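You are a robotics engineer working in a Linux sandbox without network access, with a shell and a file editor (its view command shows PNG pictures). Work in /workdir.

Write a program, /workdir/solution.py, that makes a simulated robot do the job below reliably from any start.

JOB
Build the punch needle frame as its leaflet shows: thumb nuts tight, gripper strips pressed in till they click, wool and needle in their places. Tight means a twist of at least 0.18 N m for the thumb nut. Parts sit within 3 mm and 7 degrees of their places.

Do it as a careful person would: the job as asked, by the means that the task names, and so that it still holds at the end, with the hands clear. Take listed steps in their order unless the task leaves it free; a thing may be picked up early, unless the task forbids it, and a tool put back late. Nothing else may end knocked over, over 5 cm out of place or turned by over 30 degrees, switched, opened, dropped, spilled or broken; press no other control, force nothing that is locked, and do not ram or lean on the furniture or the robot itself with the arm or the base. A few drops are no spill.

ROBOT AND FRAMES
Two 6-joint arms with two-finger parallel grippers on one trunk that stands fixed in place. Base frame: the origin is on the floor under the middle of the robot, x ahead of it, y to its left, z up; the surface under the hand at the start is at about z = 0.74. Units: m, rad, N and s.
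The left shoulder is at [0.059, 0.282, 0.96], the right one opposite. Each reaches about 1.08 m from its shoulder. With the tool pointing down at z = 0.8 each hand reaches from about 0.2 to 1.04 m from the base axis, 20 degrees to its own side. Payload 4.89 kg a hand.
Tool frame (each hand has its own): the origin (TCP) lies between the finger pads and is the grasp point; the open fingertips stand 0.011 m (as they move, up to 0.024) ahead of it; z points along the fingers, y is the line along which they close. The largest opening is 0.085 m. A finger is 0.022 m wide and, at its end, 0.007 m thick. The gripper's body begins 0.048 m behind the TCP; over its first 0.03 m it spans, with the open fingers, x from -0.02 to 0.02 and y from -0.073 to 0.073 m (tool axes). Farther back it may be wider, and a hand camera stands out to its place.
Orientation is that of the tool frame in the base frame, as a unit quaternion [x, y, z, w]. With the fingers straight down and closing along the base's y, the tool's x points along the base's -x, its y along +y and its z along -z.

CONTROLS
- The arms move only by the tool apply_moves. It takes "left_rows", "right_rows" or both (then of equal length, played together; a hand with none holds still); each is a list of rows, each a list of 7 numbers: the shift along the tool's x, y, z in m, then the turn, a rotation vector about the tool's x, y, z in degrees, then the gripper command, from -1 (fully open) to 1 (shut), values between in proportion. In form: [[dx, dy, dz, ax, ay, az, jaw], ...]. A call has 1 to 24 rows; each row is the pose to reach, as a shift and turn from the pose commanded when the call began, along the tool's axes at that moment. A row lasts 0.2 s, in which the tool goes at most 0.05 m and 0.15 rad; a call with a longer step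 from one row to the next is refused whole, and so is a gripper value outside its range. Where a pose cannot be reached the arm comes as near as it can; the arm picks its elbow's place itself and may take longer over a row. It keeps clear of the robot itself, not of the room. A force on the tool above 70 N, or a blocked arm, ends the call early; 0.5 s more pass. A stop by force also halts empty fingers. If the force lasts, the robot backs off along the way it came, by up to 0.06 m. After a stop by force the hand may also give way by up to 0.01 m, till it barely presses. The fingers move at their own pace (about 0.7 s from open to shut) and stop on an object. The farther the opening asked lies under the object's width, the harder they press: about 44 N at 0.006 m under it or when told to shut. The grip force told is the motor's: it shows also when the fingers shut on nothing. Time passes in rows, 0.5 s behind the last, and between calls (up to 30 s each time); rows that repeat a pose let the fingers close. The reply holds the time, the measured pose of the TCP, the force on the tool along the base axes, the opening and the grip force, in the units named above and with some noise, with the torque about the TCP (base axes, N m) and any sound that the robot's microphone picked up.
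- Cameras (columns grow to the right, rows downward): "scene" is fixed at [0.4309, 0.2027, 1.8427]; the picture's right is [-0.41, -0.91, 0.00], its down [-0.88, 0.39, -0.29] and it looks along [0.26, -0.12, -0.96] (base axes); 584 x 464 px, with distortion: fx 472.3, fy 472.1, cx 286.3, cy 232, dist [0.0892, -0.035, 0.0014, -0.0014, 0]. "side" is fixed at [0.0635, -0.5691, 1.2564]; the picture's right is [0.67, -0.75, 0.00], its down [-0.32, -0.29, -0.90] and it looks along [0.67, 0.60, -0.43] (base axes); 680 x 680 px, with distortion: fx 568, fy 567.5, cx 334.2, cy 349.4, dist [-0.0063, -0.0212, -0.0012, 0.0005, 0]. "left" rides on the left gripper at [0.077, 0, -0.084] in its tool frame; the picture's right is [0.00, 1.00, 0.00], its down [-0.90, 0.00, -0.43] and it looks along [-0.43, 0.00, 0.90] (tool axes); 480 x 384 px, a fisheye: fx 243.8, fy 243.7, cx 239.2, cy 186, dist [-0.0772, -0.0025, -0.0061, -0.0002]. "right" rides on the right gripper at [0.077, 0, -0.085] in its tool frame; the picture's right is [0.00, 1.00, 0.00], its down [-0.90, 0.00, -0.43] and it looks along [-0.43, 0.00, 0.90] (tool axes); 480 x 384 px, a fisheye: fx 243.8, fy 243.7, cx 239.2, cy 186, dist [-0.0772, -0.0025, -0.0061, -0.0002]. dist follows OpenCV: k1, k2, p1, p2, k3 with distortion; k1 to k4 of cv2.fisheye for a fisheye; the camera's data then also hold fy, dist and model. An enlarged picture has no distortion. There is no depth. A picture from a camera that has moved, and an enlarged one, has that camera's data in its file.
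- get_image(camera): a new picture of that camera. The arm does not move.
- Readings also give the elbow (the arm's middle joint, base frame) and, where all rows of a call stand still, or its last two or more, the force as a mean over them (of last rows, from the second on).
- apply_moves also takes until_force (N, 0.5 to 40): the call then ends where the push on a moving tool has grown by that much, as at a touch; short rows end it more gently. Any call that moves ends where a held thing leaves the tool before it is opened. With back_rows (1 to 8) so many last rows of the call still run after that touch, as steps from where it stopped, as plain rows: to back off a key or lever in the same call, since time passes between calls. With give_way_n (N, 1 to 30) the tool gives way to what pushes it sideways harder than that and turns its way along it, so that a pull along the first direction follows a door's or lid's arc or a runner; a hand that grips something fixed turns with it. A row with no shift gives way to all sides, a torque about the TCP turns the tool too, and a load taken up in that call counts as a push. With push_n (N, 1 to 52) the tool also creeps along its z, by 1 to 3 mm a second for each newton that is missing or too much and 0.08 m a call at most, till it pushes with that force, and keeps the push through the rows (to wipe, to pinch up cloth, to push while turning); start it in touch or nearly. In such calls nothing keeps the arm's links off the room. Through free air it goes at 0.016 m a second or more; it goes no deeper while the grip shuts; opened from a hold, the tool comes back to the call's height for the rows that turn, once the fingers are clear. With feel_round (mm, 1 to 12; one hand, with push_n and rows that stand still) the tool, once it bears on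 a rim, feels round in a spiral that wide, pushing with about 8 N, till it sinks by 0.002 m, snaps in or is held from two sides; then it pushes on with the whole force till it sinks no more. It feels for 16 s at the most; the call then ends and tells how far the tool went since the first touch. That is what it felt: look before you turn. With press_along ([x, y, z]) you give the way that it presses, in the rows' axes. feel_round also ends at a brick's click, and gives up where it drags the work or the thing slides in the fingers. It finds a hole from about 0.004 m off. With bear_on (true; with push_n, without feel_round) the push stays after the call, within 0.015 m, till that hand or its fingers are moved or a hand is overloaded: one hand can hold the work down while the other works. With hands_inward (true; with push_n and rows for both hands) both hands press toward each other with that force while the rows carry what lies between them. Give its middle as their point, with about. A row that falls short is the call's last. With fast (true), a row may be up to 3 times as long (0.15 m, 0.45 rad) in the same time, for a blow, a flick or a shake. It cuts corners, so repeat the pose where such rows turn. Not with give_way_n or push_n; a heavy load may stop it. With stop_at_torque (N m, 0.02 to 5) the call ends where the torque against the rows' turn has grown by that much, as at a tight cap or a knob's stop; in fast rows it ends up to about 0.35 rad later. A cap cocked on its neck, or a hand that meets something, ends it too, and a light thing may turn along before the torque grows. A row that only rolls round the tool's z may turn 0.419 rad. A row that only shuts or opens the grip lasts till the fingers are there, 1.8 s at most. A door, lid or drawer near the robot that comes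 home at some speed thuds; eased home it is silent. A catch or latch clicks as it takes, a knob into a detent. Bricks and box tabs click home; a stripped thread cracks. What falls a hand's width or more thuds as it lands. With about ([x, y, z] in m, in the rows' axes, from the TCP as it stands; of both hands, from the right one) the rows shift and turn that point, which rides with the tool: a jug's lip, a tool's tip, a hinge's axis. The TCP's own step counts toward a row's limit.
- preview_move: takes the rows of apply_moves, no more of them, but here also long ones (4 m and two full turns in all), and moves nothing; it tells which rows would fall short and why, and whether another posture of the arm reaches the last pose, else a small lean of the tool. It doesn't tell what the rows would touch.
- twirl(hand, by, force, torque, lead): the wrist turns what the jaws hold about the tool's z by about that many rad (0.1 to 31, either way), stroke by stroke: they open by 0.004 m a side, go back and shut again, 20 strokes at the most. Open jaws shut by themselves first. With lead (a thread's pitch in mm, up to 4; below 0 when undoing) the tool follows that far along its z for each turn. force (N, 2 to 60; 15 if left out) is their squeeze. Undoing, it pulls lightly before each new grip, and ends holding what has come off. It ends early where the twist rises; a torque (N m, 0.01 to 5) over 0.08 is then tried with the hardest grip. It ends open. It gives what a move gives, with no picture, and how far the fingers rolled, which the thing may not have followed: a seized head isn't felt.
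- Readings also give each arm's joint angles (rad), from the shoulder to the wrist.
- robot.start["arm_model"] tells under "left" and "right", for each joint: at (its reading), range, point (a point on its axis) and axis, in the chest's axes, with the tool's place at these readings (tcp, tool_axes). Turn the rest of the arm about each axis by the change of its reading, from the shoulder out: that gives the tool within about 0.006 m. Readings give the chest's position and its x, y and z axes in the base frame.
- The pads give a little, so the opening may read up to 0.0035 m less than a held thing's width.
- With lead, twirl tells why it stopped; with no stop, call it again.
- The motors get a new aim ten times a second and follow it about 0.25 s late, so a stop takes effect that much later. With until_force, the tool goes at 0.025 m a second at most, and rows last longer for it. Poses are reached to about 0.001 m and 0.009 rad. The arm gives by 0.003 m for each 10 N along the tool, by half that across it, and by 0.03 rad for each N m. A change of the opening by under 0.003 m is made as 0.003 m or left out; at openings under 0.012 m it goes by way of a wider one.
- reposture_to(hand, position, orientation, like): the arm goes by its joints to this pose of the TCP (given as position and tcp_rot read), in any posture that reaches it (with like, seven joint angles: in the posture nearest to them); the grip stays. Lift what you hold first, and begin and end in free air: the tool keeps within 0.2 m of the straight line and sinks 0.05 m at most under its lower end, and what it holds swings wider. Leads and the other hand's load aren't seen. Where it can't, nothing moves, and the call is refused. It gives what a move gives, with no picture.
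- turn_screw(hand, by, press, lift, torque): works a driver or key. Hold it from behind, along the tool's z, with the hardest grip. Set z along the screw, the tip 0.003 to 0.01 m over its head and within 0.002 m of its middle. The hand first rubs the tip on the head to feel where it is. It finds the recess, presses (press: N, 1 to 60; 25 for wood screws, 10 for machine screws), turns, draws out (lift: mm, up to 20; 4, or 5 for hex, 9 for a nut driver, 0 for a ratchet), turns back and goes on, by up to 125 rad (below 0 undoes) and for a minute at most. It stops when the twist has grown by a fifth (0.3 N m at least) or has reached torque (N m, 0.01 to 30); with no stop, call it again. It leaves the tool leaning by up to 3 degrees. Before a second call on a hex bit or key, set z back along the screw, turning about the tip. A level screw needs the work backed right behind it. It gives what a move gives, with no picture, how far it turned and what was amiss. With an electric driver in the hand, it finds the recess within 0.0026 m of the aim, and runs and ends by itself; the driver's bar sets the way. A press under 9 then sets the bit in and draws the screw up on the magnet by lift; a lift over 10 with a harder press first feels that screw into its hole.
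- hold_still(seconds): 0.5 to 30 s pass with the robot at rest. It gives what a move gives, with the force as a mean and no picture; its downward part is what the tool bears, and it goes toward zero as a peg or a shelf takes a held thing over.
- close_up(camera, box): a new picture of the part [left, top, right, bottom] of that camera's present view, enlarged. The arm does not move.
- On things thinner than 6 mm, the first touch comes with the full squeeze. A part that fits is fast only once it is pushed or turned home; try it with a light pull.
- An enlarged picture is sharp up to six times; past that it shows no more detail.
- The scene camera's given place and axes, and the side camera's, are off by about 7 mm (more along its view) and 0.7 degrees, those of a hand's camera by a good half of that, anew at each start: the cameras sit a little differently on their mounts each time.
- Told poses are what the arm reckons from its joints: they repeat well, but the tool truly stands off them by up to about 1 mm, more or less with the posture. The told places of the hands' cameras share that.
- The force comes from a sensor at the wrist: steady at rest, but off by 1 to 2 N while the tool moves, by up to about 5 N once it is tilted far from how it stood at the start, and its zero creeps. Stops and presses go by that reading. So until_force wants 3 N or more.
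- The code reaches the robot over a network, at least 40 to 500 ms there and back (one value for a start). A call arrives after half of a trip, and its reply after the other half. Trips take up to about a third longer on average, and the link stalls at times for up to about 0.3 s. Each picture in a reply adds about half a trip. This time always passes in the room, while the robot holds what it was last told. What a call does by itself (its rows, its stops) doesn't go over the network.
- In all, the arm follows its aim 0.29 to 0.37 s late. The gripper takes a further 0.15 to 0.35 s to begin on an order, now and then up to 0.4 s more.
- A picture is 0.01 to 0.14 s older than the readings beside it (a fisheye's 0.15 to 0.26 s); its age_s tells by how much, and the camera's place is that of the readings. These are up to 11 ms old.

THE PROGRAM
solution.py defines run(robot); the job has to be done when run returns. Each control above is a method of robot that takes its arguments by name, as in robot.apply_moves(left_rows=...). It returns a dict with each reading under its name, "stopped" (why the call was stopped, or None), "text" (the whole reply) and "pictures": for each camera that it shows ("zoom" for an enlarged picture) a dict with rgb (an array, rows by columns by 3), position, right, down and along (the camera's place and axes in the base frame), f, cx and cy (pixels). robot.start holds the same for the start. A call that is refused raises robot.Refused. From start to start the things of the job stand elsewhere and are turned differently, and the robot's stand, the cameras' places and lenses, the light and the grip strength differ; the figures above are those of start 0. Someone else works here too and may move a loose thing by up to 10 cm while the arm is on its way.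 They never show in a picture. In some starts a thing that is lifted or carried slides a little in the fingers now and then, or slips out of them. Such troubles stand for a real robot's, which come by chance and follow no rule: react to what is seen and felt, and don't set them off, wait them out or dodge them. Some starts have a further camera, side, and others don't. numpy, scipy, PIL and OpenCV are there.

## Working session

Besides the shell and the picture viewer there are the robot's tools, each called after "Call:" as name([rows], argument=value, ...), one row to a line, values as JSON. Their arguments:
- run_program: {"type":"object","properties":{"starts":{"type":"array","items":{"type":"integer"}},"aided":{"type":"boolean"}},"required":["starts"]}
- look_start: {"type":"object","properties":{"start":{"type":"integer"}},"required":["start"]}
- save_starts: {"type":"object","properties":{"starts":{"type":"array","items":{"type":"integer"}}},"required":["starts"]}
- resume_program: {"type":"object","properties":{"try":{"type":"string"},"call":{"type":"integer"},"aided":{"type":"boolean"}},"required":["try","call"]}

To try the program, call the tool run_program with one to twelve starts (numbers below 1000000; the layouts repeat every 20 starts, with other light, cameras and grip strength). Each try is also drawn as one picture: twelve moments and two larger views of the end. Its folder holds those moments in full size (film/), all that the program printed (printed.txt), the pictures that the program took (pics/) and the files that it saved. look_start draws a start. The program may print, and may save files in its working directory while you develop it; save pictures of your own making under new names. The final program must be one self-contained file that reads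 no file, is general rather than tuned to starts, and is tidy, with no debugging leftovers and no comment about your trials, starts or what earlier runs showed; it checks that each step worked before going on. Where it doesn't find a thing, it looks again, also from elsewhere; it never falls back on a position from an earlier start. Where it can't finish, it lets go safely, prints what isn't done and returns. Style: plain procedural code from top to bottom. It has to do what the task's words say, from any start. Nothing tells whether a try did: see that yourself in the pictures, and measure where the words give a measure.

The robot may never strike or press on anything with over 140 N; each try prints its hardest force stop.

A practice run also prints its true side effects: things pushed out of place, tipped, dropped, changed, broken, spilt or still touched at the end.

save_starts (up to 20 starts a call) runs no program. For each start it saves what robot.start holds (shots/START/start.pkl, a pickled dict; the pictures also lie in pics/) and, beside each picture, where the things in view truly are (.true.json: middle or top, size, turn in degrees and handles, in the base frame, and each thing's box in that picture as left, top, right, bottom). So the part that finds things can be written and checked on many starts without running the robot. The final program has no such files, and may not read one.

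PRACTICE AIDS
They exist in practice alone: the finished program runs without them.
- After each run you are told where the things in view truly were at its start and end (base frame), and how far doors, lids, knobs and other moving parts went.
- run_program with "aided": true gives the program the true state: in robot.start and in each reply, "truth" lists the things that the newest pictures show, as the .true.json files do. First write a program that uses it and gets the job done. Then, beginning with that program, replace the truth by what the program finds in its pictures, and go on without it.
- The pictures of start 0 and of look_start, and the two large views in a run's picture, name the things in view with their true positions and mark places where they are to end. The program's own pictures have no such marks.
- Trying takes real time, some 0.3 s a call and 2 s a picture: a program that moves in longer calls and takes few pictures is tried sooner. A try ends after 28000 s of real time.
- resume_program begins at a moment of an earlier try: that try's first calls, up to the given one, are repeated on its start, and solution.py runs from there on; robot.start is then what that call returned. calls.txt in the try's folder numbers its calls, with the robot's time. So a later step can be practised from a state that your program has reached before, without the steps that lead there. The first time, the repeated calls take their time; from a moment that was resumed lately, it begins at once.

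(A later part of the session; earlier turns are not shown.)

```bash
cd /workdir; sed -n 341,660p src/p2_see.py
```

```text
        trials.append((refit([picture], fixture, LEVEL, 0.005) + 0.03 * (not trials), fixture["pose"]))
    fixture["pose"] = max(trials, key=lambda pair: pair[0])[1]
    score = settle([picture], fixture, LEVEL, (0.01, 0.01, 0, 0, 0, 0.01), 30, enough=0.9)
    off, askew = apart(fixture["pose"], before)
    move(fixture, fixture["pose"] if score > GOOD and (off > 0.003 or askew > 0.015) else before)


def viewpoint(hand, point, distance, like):
    """A tool pose, as like the given one as reach and room allow, whose camera looks at the point."""
    poses, costs = [], []
    for lean, yaw in itertools.product(LEANS, np.arange(-5, 7) * np.pi / 6):
        T = pose(turn=lean) @ flat(0, 0, 0, yaw) @ pose(turn=turn_of(like))
        poses.append(shifted(T, point - put(T, LENS[:3, 3] + distance * SIGHT)))
        costs.append(norm(lean) + 0.3 * abs(yaw))
    spare, _, _, joints = posture(hand, np.array(poses))
    packed, balls = obstacles(), hand_balls(hand)
    usable = (spare > 0.01) & (arm_clearance(packed, joints) > 0.02)
    for k in np.argsort(costs):
        if usable[k] and poses[k][2, 2] < -0.5 and clearance(packed, poses[k], balls, 0.02) >= 0.02:
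            return poses[k]
    raise Setback(f"the {hand} hand cannot look there")


def look(hand, point, distance, radius, like=DOWN):
    """Goes to look at what lies within radius of a point."""
    travel(hand, viewpoint(hand, point, distance, like))
    return snap(hand, point + radius * np.array([[1, 0, 0], [-1, 0, 0], [0, 1, 0], [0, -1, 0]]), 0)


def calibrate(hand, base):
    """Finds how the camera truly sits on the hand, and the wood's colour, from views of the base."""
    pictures, sightings = [], []
    views = (0, 0, 0, 0.4), (1.4, 0.3, 0.04, 0.3), (0, -0.3, 0, 0.27), (-1.4, 0, -0.04, 0.3)
    for yaw, lean, aside, distance in views:
        point = put(base["pose"], (aside, 0, 0))
        like = flat(0, 0, 0, yaw) @ DOWN @ pose(turn=(0, lean, 0))
        picture = look(hand, point, distance, 0.2, like)
        before = base["pose"]
        forget(base)
        seen = spot([(picture, before[:3, 3], 0.025)], "base", leeway=UNSURE)
        things[:] = [t for t in things if t["name"] != "base"] + [base]
        if seen:
            pictures.append(picture)
            sightings.append(inv(eye_of(picture)) @ seen["pose"])
    if len(pictures) < 3:
        raise Setback("the base does not show where it was")
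    corners = shell(base["kind"]["solids"][0], 1.0)
    leeway = np.array([0.02, 0.02, 0.001, 1e-4, 1e-4, 0.1] + [0.004] * 3 + [0.008] * 3)

    def seen_as(x):
        return [inv(p["told"] @ pose(x[6:9], x[9:])) @ base["pose"] @ pose(x[:3], x[3:6]) for p in pictures]

    def misfit(x):
        errors = [pixels(p, put(T, corners)) - pixels(p, put(S, corners))
                  for p, T, S in zip(pictures, seen_as(x), sightings)]
        return np.r_[np.ravel(errors) / 3, x / leeway]

    rough = least_squares(misfit, np.zeros(12), x_scale=leeway, loss="soft_l1").x
    x = rough + align([(picture, base) for picture in pictures], lambda x: seen_as(rough + x), leeway, 0.004)
    base["pose"], mount[hand] = base["pose"] @ pose(x[:3], x[3:6]), pose(x[6:9], x[9:])
    if min(quality(picture, [base]) for picture in pictures) < GOOD:
        raise Setback("the views of the base do not agree")
    board = grid(np.linspace(-0.12, 0.1, 20), np.linspace(-0.06, 0.06, 20), [0])
    at = pixels(pictures[0], put(inv(eye_of(pictures[0])) @ base["pose"], board))
    wood[hand] = np.median(tints(sample(pictures[0]["smooth"], at)[0]), 0)


def find_pins(pictures, strip):
    """Rolls a strip's pose to the side on which the pictures show its rows of pins."""
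    kind, T = strip["kind"], strip["pose"]
    along = np.arange(0.005 - kind["size"] / 2, kind["size"] / 2 - 0.005, 0.0005)
    rolls = [turned(T, T[:3, 0] * k * np.pi / 2, middle_of(strip)) for k in range(4)]
    ripples = []
    for roll in rolls:
        ripple = 0
        for picture, row in itertools.product(pictures, (-0.0035, 0, 0.0035)):
            seen_as, strongest = inv(eye_of(picture)) @ roll, 0
            for aside, height in itertools.product((-0.0007, 0, 0.0007), (0.0145, 0.0153)):
                line = grid(along, [row + aside], [height])
                shows = unhidden(picture, screens(picture, strip), seen_as, line)
                shows &= ~hidden(kind["own"], line, inv(seen_as)[:3, 3], 0)
                if shows.sum() > 60:
                    grey = sample(picture["rgb"], pixels(picture, put(seen_as, line[shows])))[0].mean(1)
                    steps = np.clip(np.diff(grey), -60, 60)
                    strongest = max(strongest, abs((steps * np.exp(2j * np.pi * along[shows][1:] / 0.004)).mean()))
            ripple += strongest
        ripples.append(ripple)
    if max(ripples) < 2:
        ripples = [-roll[2, 2] for roll in rolls]
    strip["pose"] = rolls[int(np.argmax(ripples))]


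def nearer_hand(point):
    return "left" if point[1] > 0.05 else "right"


def picture_of(hand, thing, margin=0.02):
    return snap(hand, put(thing["pose"], thing["kind"]["hull"]), margin)


def two_views(hand, thing, margin):
    """Pictures of a thing from aslant and from above."""
    yaw, pictures = np.arcsin(length_of(thing)[1]), []
    for lean in ((0.4 * HANDS[hand], 0, 0), (0, 0, 0)):
        like = flat(0, 0, 0, yaw) @ DOWN @ pose(turn=lean)
        travel(hand, viewpoint(hand, middle_of(thing), 0.19 + 0.35 * thing["kind"]["size"], like))
        pictures.append(picture_of(hand, thing, margin))
    return pictures


def measure(pictures, thing, stages=LYING, frame=None):
    """Fits a thing in stages that give it more and more freedom, and returns the quality of the fit. A stage is
    run only if the quality so far is under its bar, and counts only if it does clearly better."""
    start, score = thing["pose"], -1
    for bar, leeway, scatter, tries in stages:
        if score < bar:
            kept, thing["pose"] = thing["pose"], thing["pose"] if score > GOOD else start
            freer = settle(pictures, thing, leeway, scatter, tries, frame)
            thing["pose"], score = (thing["pose"], freer) if freer > score + 0.06 else (kept, score)
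    return score


def share_shown(picture, thing):
    """How much of a thing's outline a picture would show."""
    seen_as = inv(eye_of(picture)) @ thing["pose"]
    edges = outline(thing["kind"], inv(seen_as)[:3, 3])
    return unhidden(picture, screens(picture, thing), seen_as, edges[:, :3]).mean()


def scan_along(picture, thing, pads):
    """The pose that fits best of those that a held thing comes to by sliding along its length."""
    start, size, trials = thing["pose"], thing["kind"]["size"], []
    for shift in np.arange(-size / 3, size / 3, 0.005):
        thing["pose"] = shifted(start, shift * start[:3, 2 if thing["kind"]["folds"] > 2 else 0])
        trials.append((refit([picture], thing, HELD[1][1], 0.003, pads), thing["pose"]))
    return max(trials, key=lambda pair: pair[0])[1]


def reconsider(pictures, thing, score):
    """Tries whether a thing lies upside down or, if its fit is not clear, otherwise than was thought."""
    rivals = [turned(thing["pose"], np.pi * thing["pose"][:3, 0], middle_of(thing))] * (thing["name"] == "nut")
    forget(thing)
    if score < CLEAR:
        rivals += [T for _, T in upset_guesses(pictures[-1], thing["name"], middle_of(thing), 0.04)]
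    trials = [dict(thing, pose=T) for T in rivals]
    trials = [(refit(pictures, trial, UNSURE, 0.004), trial) for trial in trials]
    things.append(thing)
    for better, trial in sorted(trials, key=lambda pair: -pair[0]):
        before, thing["pose"] = thing["pose"], trial["pose"]
        if better > max(score + 0.03, GOOD) and has_room(thing):
            return measure(pictures, thing)
        thing["pose"] = before
    return score


def examine(thing):
    """Measures a loose thing from two sides; forgets it, and returns None, if the pictures do not bear it out."""
    for _ in range(2):
        expected = middle_of(thing)
        try:
            pictures = two_views(nearer_hand(expected), thing, 0.03)
        except Setback:
            return forget(thing)
        score = reconsider(pictures, thing, measure(pictures, thing))
        if score < GOOD or norm(middle_of(thing) - expected) < 0.012:
            break
    if "strip" in thing["name"]:
        find_pins(pictures, thing)
        score = measure(pictures, thing)
    if score < GOOD:
        return forget(thing)
    thing["quality"] = score
    level(thing)
    return thing


def level(thing):
    """Takes a thing that lies nearly flat, and nearly on a floor or in its socket, to do so exactly."""
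    T, middle = thing["pose"], middle_of(thing)
    axis = np.abs(T[2, :3]).argmax()
    lean = np.cross(T[:3, axis] * np.sign(T[2, axis]), UP)
    if norm(lean) < 0.05 and norm(lean) * thing["kind"]["size"] < 0.004:
        thing["pose"] = turned(T, lean, middle)
        sockets = [(rack["pose"] @ socket)[:3, 3] for rack in named("rack")
                   for name, socket in SOCKETS if name == thing["name"]]
        support = max([*floor_at(middle[None])] + [z for *xy, z in sockets if norm(middle[:2] - xy) < 0.01])
        gap = put(thing["pose"], thing["kind"]["hull"])[:, 2].min() - support
        thing["pose"] = shifted(thing["pose"], -gap * UP * (abs(gap) < 0.0035))


def overview():
    """The fixed camera's picture of the table, with both hands out of the way."""
    for hand in HANDS:
        with suppress(Setback):
            park(hand)
    height, width = link["cameras"]["scene"]["rgb"].shape[:2]
    shot = call("close_up", camera="scene", box=[0, 0, width, height])["pictures"]["zoom"]
    return dict(shot, smooth=cv2.GaussianBlur(np.float32(shot["rgb"]), (0, 0), 1))


def changes():
    """The likeliest places where something has turned up on the table since the overview that was kept."""
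    before, now = link["overview"], overview()
    differs = np.uint8(norm(now["smooth"] - before["smooth"], axis=2) > 15)
    count, blots, _, centres = cv2.connectedComponentsWithStats(cv2.dilate(differs, np.ones((5, 5))))
    detail = [norm(np.gradient(shot["smooth"], axis=(0, 1)), axis=(0, 3)) for shot in (before, now)]
    gained = np.bincount(blots.ravel(), (detail[1] - detail[0]).ravel())
    rays = np.c_[(centres - [now["cx"], now["cy"]]) / now["f"], np.ones(count)]
    rays = rays @ [now["right"], now["down"], now["along"]]
    points = now["position"] + rays / rays[:, 2:] * (TABLE + 0.02 - now["position"][2])
    on_table = (np.abs(points - named("base")[0]["pose"][:3, 3])[:, :2] < (0.33, 0.75)).all(1)
    on_table &= ~hidden(pack(hand_bodies("left") + hand_bodies("right")), points, now["position"], -0.02)
    return [points[k] for k in np.argsort(-gained) if k > 0 and gained[k] > 150 and on_table[k]][:3]


def hunt(name, hint, everywhere):
    """Searches for such a thing from two sides: where something has turned up, then near the hint or all over
    the table. A find that is not clear counts only if no better one is made. None if there is none."""
    centre, size, finds = named("base")[0]["pose"][:3, 3], KINDS[name]["size"], []
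    signs = sorted(changes(), key=lambda sign: norm(sign - hint))
    points = grid(centre[0] + np.array([-0.24, 0.02]), centre[1] + np.arange(-2, 3) * 0.27, [TABLE])
    points = [np.r_[hint[:2], TABLE], *points[np.argsort(norm(points - hint, axis=1))][:None if everywhere else 2]]
    narrow = 0.05 + size / 3
    for places, distance, radius in ((signs, 0.27 + size / 2, narrow), (points, 0.38, 0.19)):
        for yaw, point in itertools.product((0, 1.5), places):
            with suppress(Setback):
                picture = look(nearer_hand(point), point, distance, 0.55 * distance, flat(0, 0, 0, yaw) @ DOWN)
                thing = spot([(picture, point, radius)], name, upset=True)
                if thing and examine(thing):
                    forget(thing)
                    backed = any(norm((middle_of(thing) - sign)[:2]) < narrow for sign in signs)
                    merit = thing["quality"] + 0.2 * backed
                    finds += [dict(thing, merit=merit, stray=merit < 0.85)] * has_room(thing)
            if finds and finds[-1]["quality"] > CLEAR:
                break
        if any(thing["merit"] > CLEAR for thing in finds):
            break
    things.extend(sorted(finds, key=lambda thing: thing["merit"])[-1:])
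    return things[-1] if finds else None


def lean_leaflet(foot, width):
    """Takes the leaflet to lean back from that pose on the table."""
    furniture["leaflet"] = box(width, 200, 0, 320, y=100)[None], foot @ pose(turn=(-0.47, 0, 0))


def find_leaflet(base):
    """Finds the leaflet's foot behind the base, as the clearest step from mat to paper that is of its length."""
    point, feet = put(base["pose"], (0, 0.17, -0.024)), []
    picture = look(nearer_hand(point), point, 0.45, 0.3)
    across_foot = grid(np.arange(-32, 33) / 100, (-0.003, 0.003), [0])
    for y, yaw in grid(np.arange(0.13, 0.24, 0.002), np.arange(-0.2, 0.2, 0.01)):
        foot = base["pose"] @ flat(0, y, -0.024, yaw)
        grey = sample(picture["smooth"], pixels(picture, put(inv(eye_of(picture)) @ foot, across_foot)))[0].mean(1)
        steps = np.convolve(np.clip(grey[1::2] - grey[::2], 0, 50), np.ones(42) / 42, "valid")
        feet.append((steps.max(), foot @ flat((steps.argmax() - 11.5) / 100, -0.007, 0)))
    step, foot = max(feet, key=lambda pair: pair[0])
    if step > 30:
        lean_leaflet(foot, 480)


def find_base():
    """Finds the base and sets up both hand cameras on it."""
    for x, y, yaw in ((0.72, 0.1, 0), (0.62, -0.15, 0), (0.62, 0.35, 0), (0.72, 0.1, 1.5), (0.55, 0.1, -1.5)):
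        point = np.array([x, y, TABLE])
        picture = look(nearer_hand(point), point, 0.5, 0.3, flat(0, 0, 0, yaw) @ DOWN)
        base = spot([(picture, point, 0.2)], "base", leeway=UNSURE)
        if base:
            base["pose"] = flat(*base["pose"][:2, 3], TABLE + 0.024, turn_of(base["pose"])[2])
            lean_leaflet(base["pose"] @ flat(0, 0.13, -0.024), 560)
            try:
                for hand in HANDS:
                    calibrate(hand, base)
                return base
            except Setback:
                forget(base)
                del furniture["leaflet"]
    raise Setback("the base was not found")


def check_trays():
    """Looks whether a tray has been moved; what is in it has then moved with it."""
    for holder in named("wide tray", "narrow tray"):
        before = holder["pose"]
        contents = [t for t in named("rack", *HOLDS) if not t["hand"] and is_over(holder, middle_of(t))]
        with suppress(Setback):
            relocate(look(nearer_hand(before[:3, 3]), before[:3, 3], 0.45, 0.28), holder)
        for thing in contents:
            thing["pose"] = holder["pose"] @ inv(before) @ thing["pose"]


def survey(base):
    """Finds the trays around the base, and the parts in and near them."""
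    views, racks = [], []
    for hand, x, y, name in (("right", -0.06, -0.33, "wide tray"), ("right", -0.2, 0, "narrow tray"),
                             ("left", -0.05, 0.36, "wide tray")):
        point = np.r_[base["pose"][:2, 3] + [x, y], TABLE]
        for yaw in (0, 1.5):
            views.append((look(hand, point, 0.45, 0.26, flat(0, 0, 0, yaw) @ DOWN), point, 0.3))
            holder = spot([(views[-1][0], point, 0.14)], name)
            if holder:
                holder["pose"] = flat(*holder["pose"][:2, 3], TABLE, turn_of(holder["pose"])[2])
                break
    for holder, (picture, _, _), yaw in itertools.product(named("wide tray"), views, (0, np.pi)):
        T = holder["pose"] @ flat(0, 0, 0, yaw)
        trials = [dict(name=name, kind=KINDS[name], pose=T @ socket) for name, socket in SOCKETS]
        racks.append((np.mean([refit([picture], trial, CLOSE, 0.002) for trial in trials]), T))
    if racks and max(score for score, _ in racks) > 0.3:
        T = max(racks, key=lambda pair: pair[0])[1]
        for name, socket in [("rack", np.eye(4))] + SOCKETS:
            add(name, T @ socket)
    for name, count in LOOSE_PARTS.items():
        for _ in range(count):
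            spot(views, name, upset="strip" in name)
```

```bash
cd /workdir; cat dev/ed.py; cat dev/t63.py; cat dev/t62.py; cat dev/t60.py; cat build.sh
```

```text
import glob
def sub(a,b,n=1):
    fs=[f for f in glob.glob('/workdir/src/p*.py') if a in open(f).read()]
    assert len(fs)==1,(a,fs); s=open(fs[0]).read(); assert s.count(a)==n,(a,s.count(a)); open(fs[0],'w').write(s.replace(a,b))
def redef(name,text):
    """replace a top-level function (text may hold several)"""
    import re
    for f in glob.glob('/workdir/src/p*.py'):
        s=open(f).read(); m=re.search(r'^def %s\(.*?(?=^\S|\Z)'%name,s,re.S|re.M) if False else re.search(r'^def %s\(.*?\n(?=\n\n|\Z)'%name,s,re.S|re.M)
        if m: open(f,'w').write(s[:m.start()]+(text.strip('\n')+'\n' if text else '')+s[m.end()+(0 if text else 2):]); return
    raise KeyError(name)
from t60 import *
import time
def desc(w):
    if not w: return None
    T=w['twin']@w['holds'][0][0]; return (w['hand'],'pass'*(len(w['holds'])-1),'cost %.2f lean %d open %.0f'%(w['cost'],np.degrees(np.arccos(-T[2,2].clip(-1,1)))+.5,w['opening']*1e3),w['holds'][0][0][:3,3]*1e3,w['goal'][:3,3]*1e3)
def load(run,n,name):
    P=pics(run); q=min([q for q in P if any(f[0]==name for f in q['fits'])],key=lambda q:abs(q['n']-n)); p=revive(q)
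    for h in HANDS: aim[h]=tool[h]=flat(0.38,0.56*HANDS[h],1.1)@DOWN; readings[h+'_opening']=0.02
    f=max([f for f in q['fits'] if f[0]==name],key=lambda f:f[2])
    th=min([t for t in named(name) if t['seat'] is None],key=lambda t:norm((t['pose']-f[1])[:3,3])); th['pose']=f[1]; th['quality']=f[2]; level(th)
    print(run,q['n'],name,'%.2f'%f[2],middle_of(th)*1e3,th['pose'][2,:3]); return th
def ideal_for(name): return [i for S in STEPS for n,i in missing(S) if n==name][0]
def case(th,n=3):
    g=goal_of(th['name'],ideal_for(th['name']))
    for k in range(n):
        t=time.time(); picks={h:rate_grasps(h,th,th['pose'],0.05)[0] for h in HANDS}; print('  picks',{h:(int((c<np.inf).sum()),round(float(c.min()),2)) for h,c in picks.items()})
        w=plan(th,g); print('  plan',desc(w),'%.0fs'%(time.time()-t))
        if w:
            if w['goal'] is g: return True
            th['pose']=w['goal']; continue
        t=time.time(); s=plan_slide(th); print('  slide',s and (s[0],s[1][:3,3]*1e3,s[1][:3,2],s[2]*1e3),'%.0fs'%(time.time()-t))
        if s: th['pose']=shifted(th['pose'],s[2]); continue
        for holder in named("wide tray", "narrow tray"):
            s = plan_room(th, holder)
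            if s:
                print('  room',holder['name'],s[2]*1e3); holder['trouble']+=1
                inside=[t for t in named("rack", *HOLDS) if is_over(holder, middle_of(t))]
                for t in inside+[holder]: t['pose']=shifted(t['pose'],s[2])
                break
        else: return False
if __name__=='__main__':
    a=sys.argv; case(load(a[1],int(a[2]),a[3]),int(a[4]) if len(a)>4 else 3)
import sys,time; sys.path.insert(0,'/workdir/dev')
from show import *
np.set_printoptions(precision=3,suppress=True,linewidth=200)
P=pics('033_start135'); q=[q for q in P if q['n']==153][0]; p=revive(q); pt=np.array([.584,-.211,.76])
print([(t['name'],middle_of(t)) for t in named('short strip','long strip')])
th=spot([(p,pt,0.092)],'leg',True); print(th and (quality(p,[th]),middle_of(th))); th and forget(th)
things[:]=[t for t in things if 'strip' not in t['name']]
th=spot([(p,pt,0.092)],'leg',True); print(th and (quality(p,[th]),middle_of(th)))
import sys,time; sys.path.insert(0,'/workdir/dev')
from show import *
np.set_printoptions(precision=2,suppress=True,linewidth=200)
def state(run,n):
    P=pics(run); q=min(P,key=lambda q:abs(q['n']-n)); p=revive(q); h=q['hand']
    aim[h]=tool[h]; o=OTHER[h]; aim[o]=tool[o]=flat(0.38,0.56*HANDS[o],1.1)@DOWN
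    for k in HANDS: readings[k+'_opening']=(held_by(k) or {}).get('width',0.02); jaws[k]=0.02
    return q,p
def why(hand,goal):
    packed, balls = obstacles(more=hand_bodies(OTHER[hand])), hand_balls(hand)
    at_ends = [clearance(packed, T, balls, 0.012) - 0.002 for T in (aim[hand], goal)]
    print('ends',at_ends,'posture',[np.round(x,3) for x in posture(hand,np.array([aim[hand],goal]))[:3]])
    for up, across, down in ways_to(hand, goal):
        way = np.array([aim[hand], *up, *across, *down])
        spare, roll, _, joints = posture(hand, way)
        r=[]
        if spare.min() < min(spare[0], 0): r.append('spare %.3f@%d/%d,%d,%d'%(spare.min(),spare.argmin(),len(up),len(across),len(down)))
        if np.abs(np.diff(roll)).max() > 1: r.append('roll')
        if arm_clearance(packed, joints).min() < 0: r.append('arm')
        if not r:
          stages = (([up[-1], *across], 0.012), ([aim[hand], *up], at_ends[0]), ([across[-1], *down], at_ends[1]))
          for k,(poses,needed) in enumerate(stages):
            c=min([clearance(packed, T, balls, needed) for a, b in zip(poses, poses[1:]) for T in slide(a, b, 0.014)])
            if c<needed: r.append('stage%d %.4f'%(k,c))
        print('  %.3f'%up[-1][2,3],r)
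        if not r: break
if __name__=='__main__':
    q,p=state('033_start143',633); th=held_by('right'); print(th['name'],th['pose'][:3,3],tool['right'])
    # the plan again
    g=goal_of('short rail',STEPS[2][1][1]); 
    print([ (t['name'],t['ideal'][:3,3]) for t in named('short rail') if t['ideal'] is not None])
    g=goal_of('short rail',th['ideal'])
    first=inv(th['grip']); 
    held=th['pose']; th['pose']=th['origin']; th['hand']=None
    w=plan(th,g); print(w['hand'],w['second'] is not None)
    th['pose']=held; th['hand']='right'
    T=meeting('right',th,first,w['second'][0]); print(T@first)
    why('right',T@first)
#!/bin/bash
# ./build.sh [extra dev file ...]
cd /workdir; cat src/p*.py > dev/core.py; cat dev/core.py "$@" > solution.py; python3 -m py_compile solution.py
```

```bash
cd /workdir; cat src/p1_arm.py; cat dev/h.py; cat dev/mk.py; cat dev/x_drop.py
```

```text
# ---------------------------------------------------------------- the arms

HANDS = {"left": 1, "right": -1}
OTHER = {"left": "right", "right": "left"}
DOWN = pose(turn=(0, np.pi, 0))
COMPASS = np.arange(8) * np.pi / 4
LEANS = [(0, 0, 0)] + [(size * np.cos(a), size * np.sin(a), 0) for size in (0.2, 0.4, 0.6) for a in COMPASS]
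WIDEST = 0.085
GIVE = 0.00045  # how far the arm yields to each newton

link, readings = {}, {}  # the robot, its cameras' data and the kept overview; its latest readings
tool, aim, jaws = {}, {}, {}  # for each hand: the measured pose, the commanded pose and the commanded opening
clicks = []  # where the hands were when a click was heard


def note(reply):
    """Takes in the readings of a reply; held things move with their hands."""
    readings.update(reply)
    for hand in HANDS:
        turn = Rotation.from_quat(readings[hand + "_tcp_rot"]).as_rotvec()
        tool[hand] = pose(readings[hand + "_position"], turn)
        if "snap" in str(reply.get("heard")):
            clicks.append(tool[hand][:3, 3])
    for thing in things:
        if thing["hand"]:
            thing["pose"] = tool[thing["hand"]] @ thing["grip"]
    return reply


def clicked(thing):
    """Whether it is a strip, and a click has been heard while a hand worked there."""
    return "strip" in thing["name"] and any(norm(click - middle_of(thing)) < 0.075 for click in clicks)


def call(control, **arguments):
    """Works one of the robot's controls."""
    try:
        return note(getattr(link["robot"], control)(**arguments))
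    except link["robot"].Refused as refusal:
        raise Setback(f"{control} was refused: {refusal}")


def posture(hand, poses):
    """For tool poses: the reach to spare, the last joint's angle, the arm's heading, and points
    along wrist and forearm. The spare reach is negative where a joint would near its limit."""
    side, z = HANDS[hand], poses[:, :3, 2]
    shoulder = np.array([0.06, 0.42 * side, 0.96])
    wrist = poses[:, :3, 3] - 0.242 * z
    out = wrist - shoulder
    radius = norm(out[:, :2], axis=1)
    heading = np.arctan2(out[:, 1], out[:, 0]) + side * np.arcsin(0.1336 / np.maximum(radius, 0.14))
    across = np.c_[-np.sin(heading), np.cos(heading), 0 * heading]
    ahead = unit(np.cross(z, across))
    knuckle = wrist - 0.0997 * ahead
    forearm = knuckle + 0.1336 * side * across
    stretch = norm(forearm - shoulder, axis=1)
    roll = np.arctan2(-(poses[:, :3, 0] * np.cross(z, ahead)).sum(1), -(poses[:, :3, 0] * ahead).sum(1))
    sound = ((np.abs(roll) < 2.95) & (np.abs((z * across).sum(1)) < 0.93) & (stretch > 0.27)
             & (radius > 0.25) & (np.abs(heading) < 1.7) & (ahead[:, 2] > -0.9))
    joints = np.stack([wrist + 0.08 * z, wrist, knuckle, forearm], 1)
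    return np.where(sound, 0.8155 - stretch, -1), roll, heading, joints


def fingertip(opening):
    """How far the fingertips stand ahead of the TCP."""
    return 0.011 + 0.935 * (np.sqrt(0.05715 ** 2 - (opening / 2 - 0.0049) ** 2) - 0.043)


def gripper(opening):
    """The gripper's blocks in the tool frame: fingertips, fingers, knuckles, then palm, body and camera."""
    gap, tip = opening * 500, fingertip(opening) * 1000
    pairs = [(22, 7, tip - 6, tip, gap + 3.5), (22, 13, tip - 40, tip - 6, gap + 6.5),
             (39, 30, tip - 58, tip - 38, gap + 16), (39, 50, -90, tip - 58, 40 + gap / 5)]
    return np.array([box(*pair[:4], y=side * pair[4]) for pair in pairs for side in (-1, 1)]
                    + [box(40, 50, -70, -48), box(60, 75, -100, -62), rod(80, -170, -100),
                       box(34, 30, -115, -75, 83), box(50, 40, -125, -105, 50), box(24, 40, -120, -75, -48)])


@lru_cache
def balls_at(opening):
    spacings = [0.005] * 2 + [0.008] * 2 + [0.018] * 4 + [0.008] + [0.024] * 5
    radii = [0.0008] * 2 + [0.0025] * 2 + [0.009] * 4 + [0.004] + [0.012] * 5
    shells = map(shell, gripper(opening), spacings, radii)
    return np.vstack([np.c_[points, np.full(len(points), radius)] for points, radius in zip(shells, radii)])


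def gripper_balls(opening):
    """The gripper as balls in the tool frame: rows of x, y, z and radius."""
    return balls_at(round(opening * 2000) / 2000)


def clearance(packed, T, balls, enough):
    """The least gap between balls that ride at pose T and the blocks, up to enough."""
    points, least = put(T, balls[:, :3]), enough
    middle = points.mean(0)
    packed = near(packed, middle, (norm(points - middle, axis=1) + balls[:, 3]).max() + enough)
    if len(packed[0]):
        least = min(least, (distances(packed, points) - balls[:, 3]).min())
    return least


def arm_clearance(packed, joints):
    """For each posture: the gap between the arm and the blocks."""
    return distances(packed, joints.reshape(-1, 3)).min(0).reshape(len(joints), -1).min(1) - 0.06


def hand_balls(hand):
    """The hand as it is now, with what it holds."""
    balls, load = gripper_balls(readings[hand + "_opening"]), held_by(hand)
    if load:
        points = put(load["grip"], load["kind"]["hull"])
        balls = np.vstack([balls, np.c_[points, np.full(len(points), 0.002)]])
    return balls


def slide(start, end, step):
    """Poses along a straight line and the shortest turn."""
    turn, shift = turn_of(end @ inv(start)), end[:3, 3] - start[:3, 3]
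    count = int(max(norm(shift) / step, norm(turn) / 0.1)) + 1
    return [shifted(turned(start, turn * k / count, start[:3, 3]), shift * k / count) for k in range(1, count + 1)]


def glide(hand, start, end, step):
    """Poses along a straight line, turning the way round that keeps the wrist within its range."""
    _, roll, heading, _ = posture(hand, np.array([start, end]))
    ends = []
    for T in (start, end):
        lean = unit(np.cross(-UP, T[:3, 2])) * np.arccos(np.clip(-T[2, 2], -1, 1))
        level = pose(turn=-lean) @ T @ DOWN
        ends.append(np.r_[T[:3, 3], lean, np.arctan2(level[1, 0], level[0, 0])])
    change = ends[1] - ends[0]
    change[6] += 2 * np.pi * round((np.diff(heading - roll)[0] - change[6]) / (2 * np.pi))
    count = int(max(norm(change[:3]) / step, (norm(change[3:6]) + abs(change[6])) / 0.135)) + 1
    steps = [ends[0] + change * k / count for k in range(1, count + 1)]
    return [pose(s[:3], s[3:6]) @ flat(0, 0, 0, s[6]) @ DOWN for s in steps]


def rows(hand, poses):
    """The rows of apply_moves that lead through the poses."""
    steps = inv(aim[hand]) @ np.array(poses)
    jaw = np.full(len(steps), np.clip(1 - 2 * jaws[hand] / WIDEST, -1, 1))
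    return {hand + "_rows": np.c_[steps[:, :3, 3], np.degrees(turn_of(steps)), jaw].tolist()}


def apart(a, b):
    """The distance and the angle between two poses."""
    return norm(a[:3, 3] - b[:3, 3]), norm(turn_of(a @ inv(b)))


def holds(hand, thing):
    return readings[hand + "_opening"] > thing["width"] - 0.0055 and readings[hand + "_grip_force"] > 3


def steer(hand, poses, **options):
    """Sends the hand through the poses and checks its load; returns why it was stopped, if it was."""
    stopped, load = call("apply_moves", **rows(hand, poses), **options)["stopped"], held_by(hand)
    if load and not holds(hand, load):
        aim[hand] = tool[hand]
        set_jaws(hand, jaws[hand])  # a stop by force may merely have halted the fingers
    if load and not holds(hand, load):
        lose(load)
        raise Setback(f"the {load['name']} has slipped out")
    return stopped


def follow(hand, poses):
    """Moves through free air and comes to rest."""
    poses = list(poses) + [poses[-1]]
    for first in range(0, len(poses), 22):
        stretch = poses[first:first + 22]
        stopped = steer(hand, stretch)
        aim[hand] = stretch[-1]
        off, askew = apart(aim[hand], tool[hand])
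        if stopped or (off > 0.0015 or askew > 0.015) and norm(readings[hand + "_contact_force"]) < 4:
            aim[hand] = tool[hand]
        if stopped or off > 0.015 or askew > 0.1:
            raise Setback(f"the {hand} hand did not get through: {stopped or 'it fell short'}")


def feel(hand, shift, force=5.0, step=0.005):
    """Moves in a straight line until something is touched; returns the length that was left."""
    start, way = aim[hand], unit(shift)
    poses = slide(start, shifted(start, shift), max(step, norm(shift) / 23))
    if not steer(hand, poses, until_force=force):
        aim[hand] = poses[-1]
        return 0.0
    gone = (tool[hand] - start)[:3, 3] @ way
    aim[hand] = shifted(start, gone * way)
    return max(norm(shift) - gone, 1e-4)


def rise(hand, height):
    """Lifts the hand by feel; False if something holds it down."""
    return feel(hand, height * UP, 8) == 0


def press(hand, force, seconds, shift=(0, 0, 0), **options):
    """Presses straight down with that force, moving by shift meanwhile, then eases off."""
    shares = np.clip(np.linspace(-0.4, 1, round(seconds * 5)), 0, 1)
    poses = [shifted(aim[hand], share * np.array(shift)) for share in shares]
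    stopped = steer(hand, poses, push_n=force, press_along=(-aim[hand][2, :3]).tolist(), **options)
    bearing = shifted(aim[hand], (tool[hand] - aim[hand])[:3, 3])
    aim[hand] = bearing
    if not stopped:
        aim[hand] = shifted(bearing, -GIVE * readings[hand + "_contact_force"][2] * UP)
        follow(hand, [bearing])


def set_jaws(hand, opening):
    """Opens or shuts the fingers; returns the opening that they reach."""
    jaws[hand] = opening
    if call("apply_moves", **rows(hand, [aim[hand]] * 2))["stopped"]:
        aim[hand] = tool[hand]
    return readings[hand + "_opening"]


def climbs(hand, T, height, step):
    """Ways from a pose up to that height: straight, drawing in toward the shoulder as a stretched arm must,
    or stepping out from under something first."""
    rise, inward = max(height - T[2, 3], 0), unit(([0.06, 0.42 * HANDS[hand], 0] - T[:3, 3]) * [1, 1, 0])
    bends = [(min(straight, rise) * UP, min(back, rise) * inward)
             for straight, back in ((0, 0), (0, 0.03), (0, 0.08), (0.03, 0.04), (0.07, 0.04), (0.03, 0.1), (0.07, 0.1))]
    bends += [(size * np.array([np.cos(a), np.sin(a), 0]),) * 2 for size in (0.04, 0.09) for a in COMPASS]
    for to_knee, aside in bends:
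        knee, top = shifted(T, to_knee), shifted(T, rise * UP + aside)
        yield [T, *slide(T, knee, 0.75 * step), *slide(knee, top, 0.75 * step)]


def hand_bodies(hand):
    """The hand and what it holds, as blocks with their poses."""
    loads = [(t["kind"]["solids"], t["pose"]) for t in things if t["hand"] == hand]
    return [(gripper(readings[hand + "_opening"]), tool[hand])] + loads


def travel(hand, goal, alone=True):
    """Takes the hand, with its load, to the goal by the lowest way that is clear and within reach:
    it rises, crosses and sinks again."""
    if alone:
        park(OTHER[hand])
    start, step = aim[hand], 0.022 if held_by(hand) else 0.04
    packed, balls = obstacles(more=hand_bodies(OTHER[hand])), hand_balls(hand)
    ends = [(T, clearance(packed, T, balls, 0.012)) for T in (start, goal)]
    least_spare = min(posture(hand, start[None])[0][0], 0)

    def is_free(way, needed):
        spare, roll, _, joints = posture(hand, np.array(way))
        return (spare.min() >= least_spare and np.abs(np.diff(roll)).max() < 1
                and arm_clearance(packed, joints).min() >= 0
                and all(clearance(packed, T, balls, needed) >= needed
                        for a, b in zip(way, way[1:]) for T in slide(a, b, 0.014)))

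    for margin, height in itertools.product((0.012, 0.007), np.arange(min(start[2, 3], goal[2, 3]), 1.25, 0.02)):
        ups, downs = ([*itertools.islice((way for way in climbs(hand, T, height, step)
                                          if is_free(way, min(gap, margin) - 0.002)), 2)] for T, gap in ends)
        for up, down in itertools.product(ups, downs):
            across = glide(hand, up[-1], down[-1], step)
            if is_free([up[-1], *across], margin):
                way = [*up, *across, *down[::-1]]
                return follow(hand, [b for a, b in zip(way, way[1:]) if sum(apart(a, b)) > 1e-6] or [goal])
    raise Setback(f"the {hand} hand has no clear way")


def park(hand):
    """Takes a hand out of the way, to its own side."""
    resting = flat(0.38, 0.56 * HANDS[hand], 1.1) @ DOWN
    if apart(aim[hand], resting)[0] > 0.02:
        travel(hand, resting, alone=False)




# ======== development harness ========
import pickle,time,base64,zlib,sys,builtins,traceback
np.set_printoptions(precision=1,suppress=True,linewidth=200)
LOGF=open('log.txt','w'); N=[0]; PICS=[]; T0=time.time()
def log(*a): builtins.print('[%d]'%N[0],*a,file=LOGF,flush=True)
def print(*a):
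    log(*a)
    if not str(a[0]).startswith(' '): builtins.print('[%d]'%N[0],*a)
_call=call
def call(control,**a):
    N[0]+=1
    r=_call(control,**a)
    h=a.get('hand') or ('left' if 'left_rows' in a else 'right')
    opts={k:v for k,v in a.items() if 'rows' not in k and k not in('box','camera','press_along')}
    if control not in('close_up','get_image'):
        skip=('left_','right_','chest','clock','left ','right ')
        extra=[l for l in r['text'].split('\n') if l.strip() and (not l.startswith(skip)) and 'allow' not in l and 'stops so far' not in l]
        if opts or r['stopped'] or extra or VERBOSE or norm(r[h+'_contact_force'])>8:
            log('     .',control,h,opts,'p',tool[h][:3,3]*1e3,'F',r[h+'_contact_force'],'M',r[h+'_wrist_torque'],'w %.1f g %.0f'%(1e3*r[h+'_opening'],r[h+'_grip_force']),'STOP:'+r['stopped'][:150] if r['stopped'] else '',' / '.join(extra)[:400])
    return r
VERBOSE=False
_snap=snap
def snap(*a,**k):
    p=_snap(*a,**k); q={k:v for k,v in p.items() if k not in('smooth','maps','rgb','free')}
    q.update(n=N[0],jpg=cv2.imencode('.png',p['rgb'])[1],free=cv2.imencode('.png',p['free'])[1],tool=tool[p['hand']].copy(),by=sys._getframe(1).f_code.co_name+'<'+sys._getframe(2).f_code.co_name,things=state_things(),fits=[],furniture=dict(furniture),mount=mount[p['hand']].copy(),wood=dict(wood))
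    p['rec']=q; PICS.append(q); return p
def state_things(): return [{k:v for k,v in t.items() if k!='kind'} for t in things]
def logged(f):
    def g(pictures,thing,*a,**k):
        b=thing['pose']; fr=sys._getframe(1); who=fr.f_code.co_name; s=f(pictures,thing,*a,**k)
        if who=='measure': who=fr.f_back.f_code.co_name
        if who not in('spot','survey','settle','<listcomp>') and not (who in ('reconsider','relocate') and f.__name__=='refit'):
            fr=tool[thing['hand']] if thing.get('hand') else np.eye(4); m=thing['kind']['middle']
            log('    fit',who,thing['name'],'%.2f'%s,'d',fr[:3,:3].T@(put(thing['pose'],m)-put(b,m))*1e3,np.round(fr[:3,:3].T@turn_of(thing['pose']@inv(b))*1e3).astype(int),'at',thing['pose'][:3,3]*1e3,np.round(thing.get('ripples',[]),1) if who=='examine' and 'ripples' in thing else '')
            for p in pictures:
                if 'rec' in p: p['rec']['fits'].append((thing['name'],thing['pose'].copy(),float(s)))
        return s
    return g
refit=logged(refit); settle=logged(settle)
def _init(self,m): Exception.__init__(self,m); log('    !',m)
Setback.__init__=_init
_trim=trim
def trim(hand,target,about=None):
    e=lambda:(tool[hand]@inv(target)); ab=target[:3,3] if about is None else about
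    b=((put(e(),ab)-ab)*1e3,turn_of(e())*1e3); _trim(hand,target,about); log('    trim',*b,'->',(put(e(),ab)-ab)*1e3,turn_of(e())*1e3)
_plan=plan
def plan(thing,goal):
    t=time.time(); w=_plan(thing,goal)
    if w: T=w['twin']@w['holds'][0][0]; log('  plan',thing['name'],w['hand'],'pass'*(len(w['holds'])-1),'' if w['goal'] is goal else 'relay','cost %.2f lean %d open %.0f'%(w['cost'],np.degrees(np.arccos(-T[2,2].clip(-1,1)))+.5,w['opening']*1e3),'grasp',w['holds'][0][0][:3,3]*1e3,'%.0fs'%(time.time()-t))
    return w
_close_on=close_on
def close_on(hand,thing,*a):
    try: _close_on(hand,thing,*a)
    finally: log('    closed w %.1f g %.0f'%(readings[hand+'_opening']*1e3,readings[hand+'_grip_force']),readings[hand+'_contact_force'])
_tighten=tighten
def tighten(hand,nut):
    n=N[0]; _tighten(hand,nut); log('    tight',readings[hand+'_wrist_torque'],readings[hand+'_contact_force'],'calls',N[0]-n)
def checkpoint(i):
    cams={h:{k:(v if k!='rgb' else v[:,:,:0]) for k,v in link['cameras'][h].items()} for h in (*HANDS,'scene')}
    pickle.dump(dict(i=i,n=N[0],things=state_things(),mount=mount,wood=wood,aim=aim,jaws=jaws,cameras=cams,clicks=clicks,furniture=furniture,readings={k:v for k,v in readings.items() if k not in('pictures','truth','arm_model')}),open('ck%02d.pkl'%i,'wb')); log('CHECKPOINT',i,'%.0fs'%(time.time()-T0))
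def restore(robot,blob):
    S=pickle.loads(zlib.decompress(base64.b64decode(blob))); link.update(robot=robot,cameras=S['cameras']); N[0]=S['n']
    things[:]=[dict({'stray':False,'ideal':None,'trouble':0,'origin':t['pose']},**t,kind=KINDS[t['name']]) for t in S['things']]
    for d,k in((mount,'mount'),(wood,'wood'),(aim,'aim'),(jaws,'jaws'),(readings,'readings')): d.update(S[k])
    clicks[:]=S.get('clicks',[]); furniture.update(S.get('furniture',{})); note(robot.start); link['overview']=overview(); return S['i']
def save_pics():
    for k in range(0,len(PICS),60): pickle.dump(PICS[k:k+60],open('pics%02d.pkl'%(k//60),'wb'))
RESUME=None; LAST=99
def run(robot):
    try:
        first=0
        if RESUME: first=restore(robot,RESUME)
        else:
            prepare(robot)
            for h in HANDS: log(h,mount[h][:3,3]*1e3,turn_of(mount[h])*1e3)
            log('survey',[(t['name'],round(float(t["quality"]),2)) for t in things if "quality" in t])
        seats=[p for S in STEPS for p in S]
        global advance
        _adv=advance; done=[first]
        def advance(name,ideal):
            if fresh[0]: checkpoint(done[0]); fresh[0]=False
            log('==',done[0],name); ok=_adv(name,ideal)
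            if ok: done[0]+=1; fresh[0]=True
            return ok
        fresh=[True]
        for S in STEPS:
            todo=missing(S)[:max(0,LAST+1-done[0])]
            do_step(todo)
            if missing(todo): print('LEFT',[n for n,_ in missing(todo)]); break
        checkpoint(99); print('DONE',done[0],'%.0fs'%(time.time()-T0))
        for h in HANDS: park(h)
    except Setback as e: print('GAVE UP',e)
    except Exception: log(traceback.format_exc()); raise
    finally: save_pics()
_work_in=work_in
def work_in(hand,thing,goal):
    a=still_to_go(thing,goal); _work_in(hand,thing,goal); log('   lower',thing['name'],'%.1f -> %.1f'%(a*1e3,still_to_go(thing,goal)*1e3))
_tap_on=tap_on
def tap_on(hand,thing,goal,s):
    a=still_to_go(thing,goal); n=N[0]; o=(thing['pose']-goal)[:3,3]*1e3; _tap_on(hand,thing,goal,s); log('   tap %.1f -> %.1f taps %d'%(a*1e3,still_to_go(thing,goal)*1e3,(N[0]-n)//2),o,(thing['pose']-goal)[:3,3]*1e3)
_confirm0=confirm
def confirm(hand,thing,felt):
    try: _confirm0(hand,thing,felt)
    finally: log('   confirm',thing['name'],felt,np.array(misplacement(thing,thing['ideal']))*1e3)
_click_in=click_in
def click_in(strip):
    global VERBOSE
    VERBOSE=True
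    try: _click_in(strip)
    finally: VERBOSE=False
_changes=changes; SCENES=[]
def changes():
    b=link['overview']; r=_changes(); log('  signs',[(p[:2]*1e3).round().tolist() for p in r])
    pickle.dump((N[0],{k:v for k,v in b.items() if k!='smooth'},{k:v for k,v in LASTOV[0].items() if k!='smooth'},r),open('sign%04d.pkl'%N[0],'wb')); return r
_overview=overview; LASTOV=[None]
def overview(): LASTOV[0]=_overview(); return LASTOV[0]
_hunt=hunt
def hunt(name,hint,ev):
    log('  hunt',name,hint*1e3,ev); t=time.time(); r=_hunt(name,hint,ev); log('  hunted',name,r and ('%.2f %.2f'%(r['quality'],r['merit']),middle_of(r)*1e3,r['pose'][2,:3]*100),'%.0fs'%(time.time()-t)); return r
_lean=lean_leaflet
def lean_leaflet(foot,w):
    _lean(foot,w); T=inv(named('base')[0]['pose'])@foot; log('  leaflet',w,T[:2,3]*1e3,'%.3f'%turn_of(T)[2])
#!/usr/bin/env python3
"""mk.py [last=N] [from=runs/dir:i] [extra.py]"""
import sys,base64,zlib,pickle,subprocess
tail='';files=['dev/h.py']
for a in sys.argv[1:]:
    if a.startswith('last='): tail+='LAST=%s\n'%a[5:]
    elif a.startswith('from='):
        d,i=a[5:].split(':'); b=open('/workdir/%s/ck%02d.pkl'%(d,int(i)),'rb').read(); print('call',pickle.loads(b)['n']); tail+='RESUME=%r\n'%base64.b64encode(zlib.compress(b)).decode()
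    else: files.append(a)
open('/tmp/tail.py','w').write(tail); subprocess.run(['/workdir/build.sh',*files,'/tmp/tail.py'])
import random
INJ=dict(plan=None,rng=None,last=None)
_carry=carry
def carry(thing,way):
    if INJ['rng'] is None: INJ['rng']=random.Random(int(named('base')[0]['pose'][0,3]*1e7))
    r=INJ['rng']; again=INJ['last']==thing['name']
    INJ['plan']=(1 if r.random()<0.3 else 2, r.random()) if r.random()<(0.1 if again else PDROP) else None
    INJ['last']=None
    try: return _carry(thing,way)
    finally: INJ['plan']=None
_call2=call
def call(control,**a):
    h='left' if 'left_rows' in a else 'right'; load=held_by(h)
    if control=='apply_moves' and INJ['plan'] and load and len(a[h+'_rows'])>3:
        k,u=INJ['plan']; INJ['plan']=(k-1,u) if k>1 else None
        if k==1:
            R=a[h+'_rows']; i=len(R)-1 if 'until_force' in a else int(len(R)*(0.15+0.7*u))
            R=[list(r) for r in R[:i+3]]
            while len(R)<i+3: R.append(list(R[-1]))
            for r in R[i:]: r[6]=max(-1,1-2*(load['width']+0.016)/WIDEST)
            a[h+'_rows']=R[-24:] if len(R)>24 and False else R[:24]; INJ['last']=load['name']; log('  INJECT',load['name'],'lift' if 'until_force' in a else 'travel %d'%i)
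    return _call2(control,**a)
def tighten(hand,nut): nut['hand']=None
_confirm=confirm
def confirm(hand,thing,felt):
    if thing['name']!='nut': return _confirm(hand,thing,felt)
    print('   nut left',felt,np.array(misplacement(thing,thing['ideal']))*1e3)
PDROP=0.45
```

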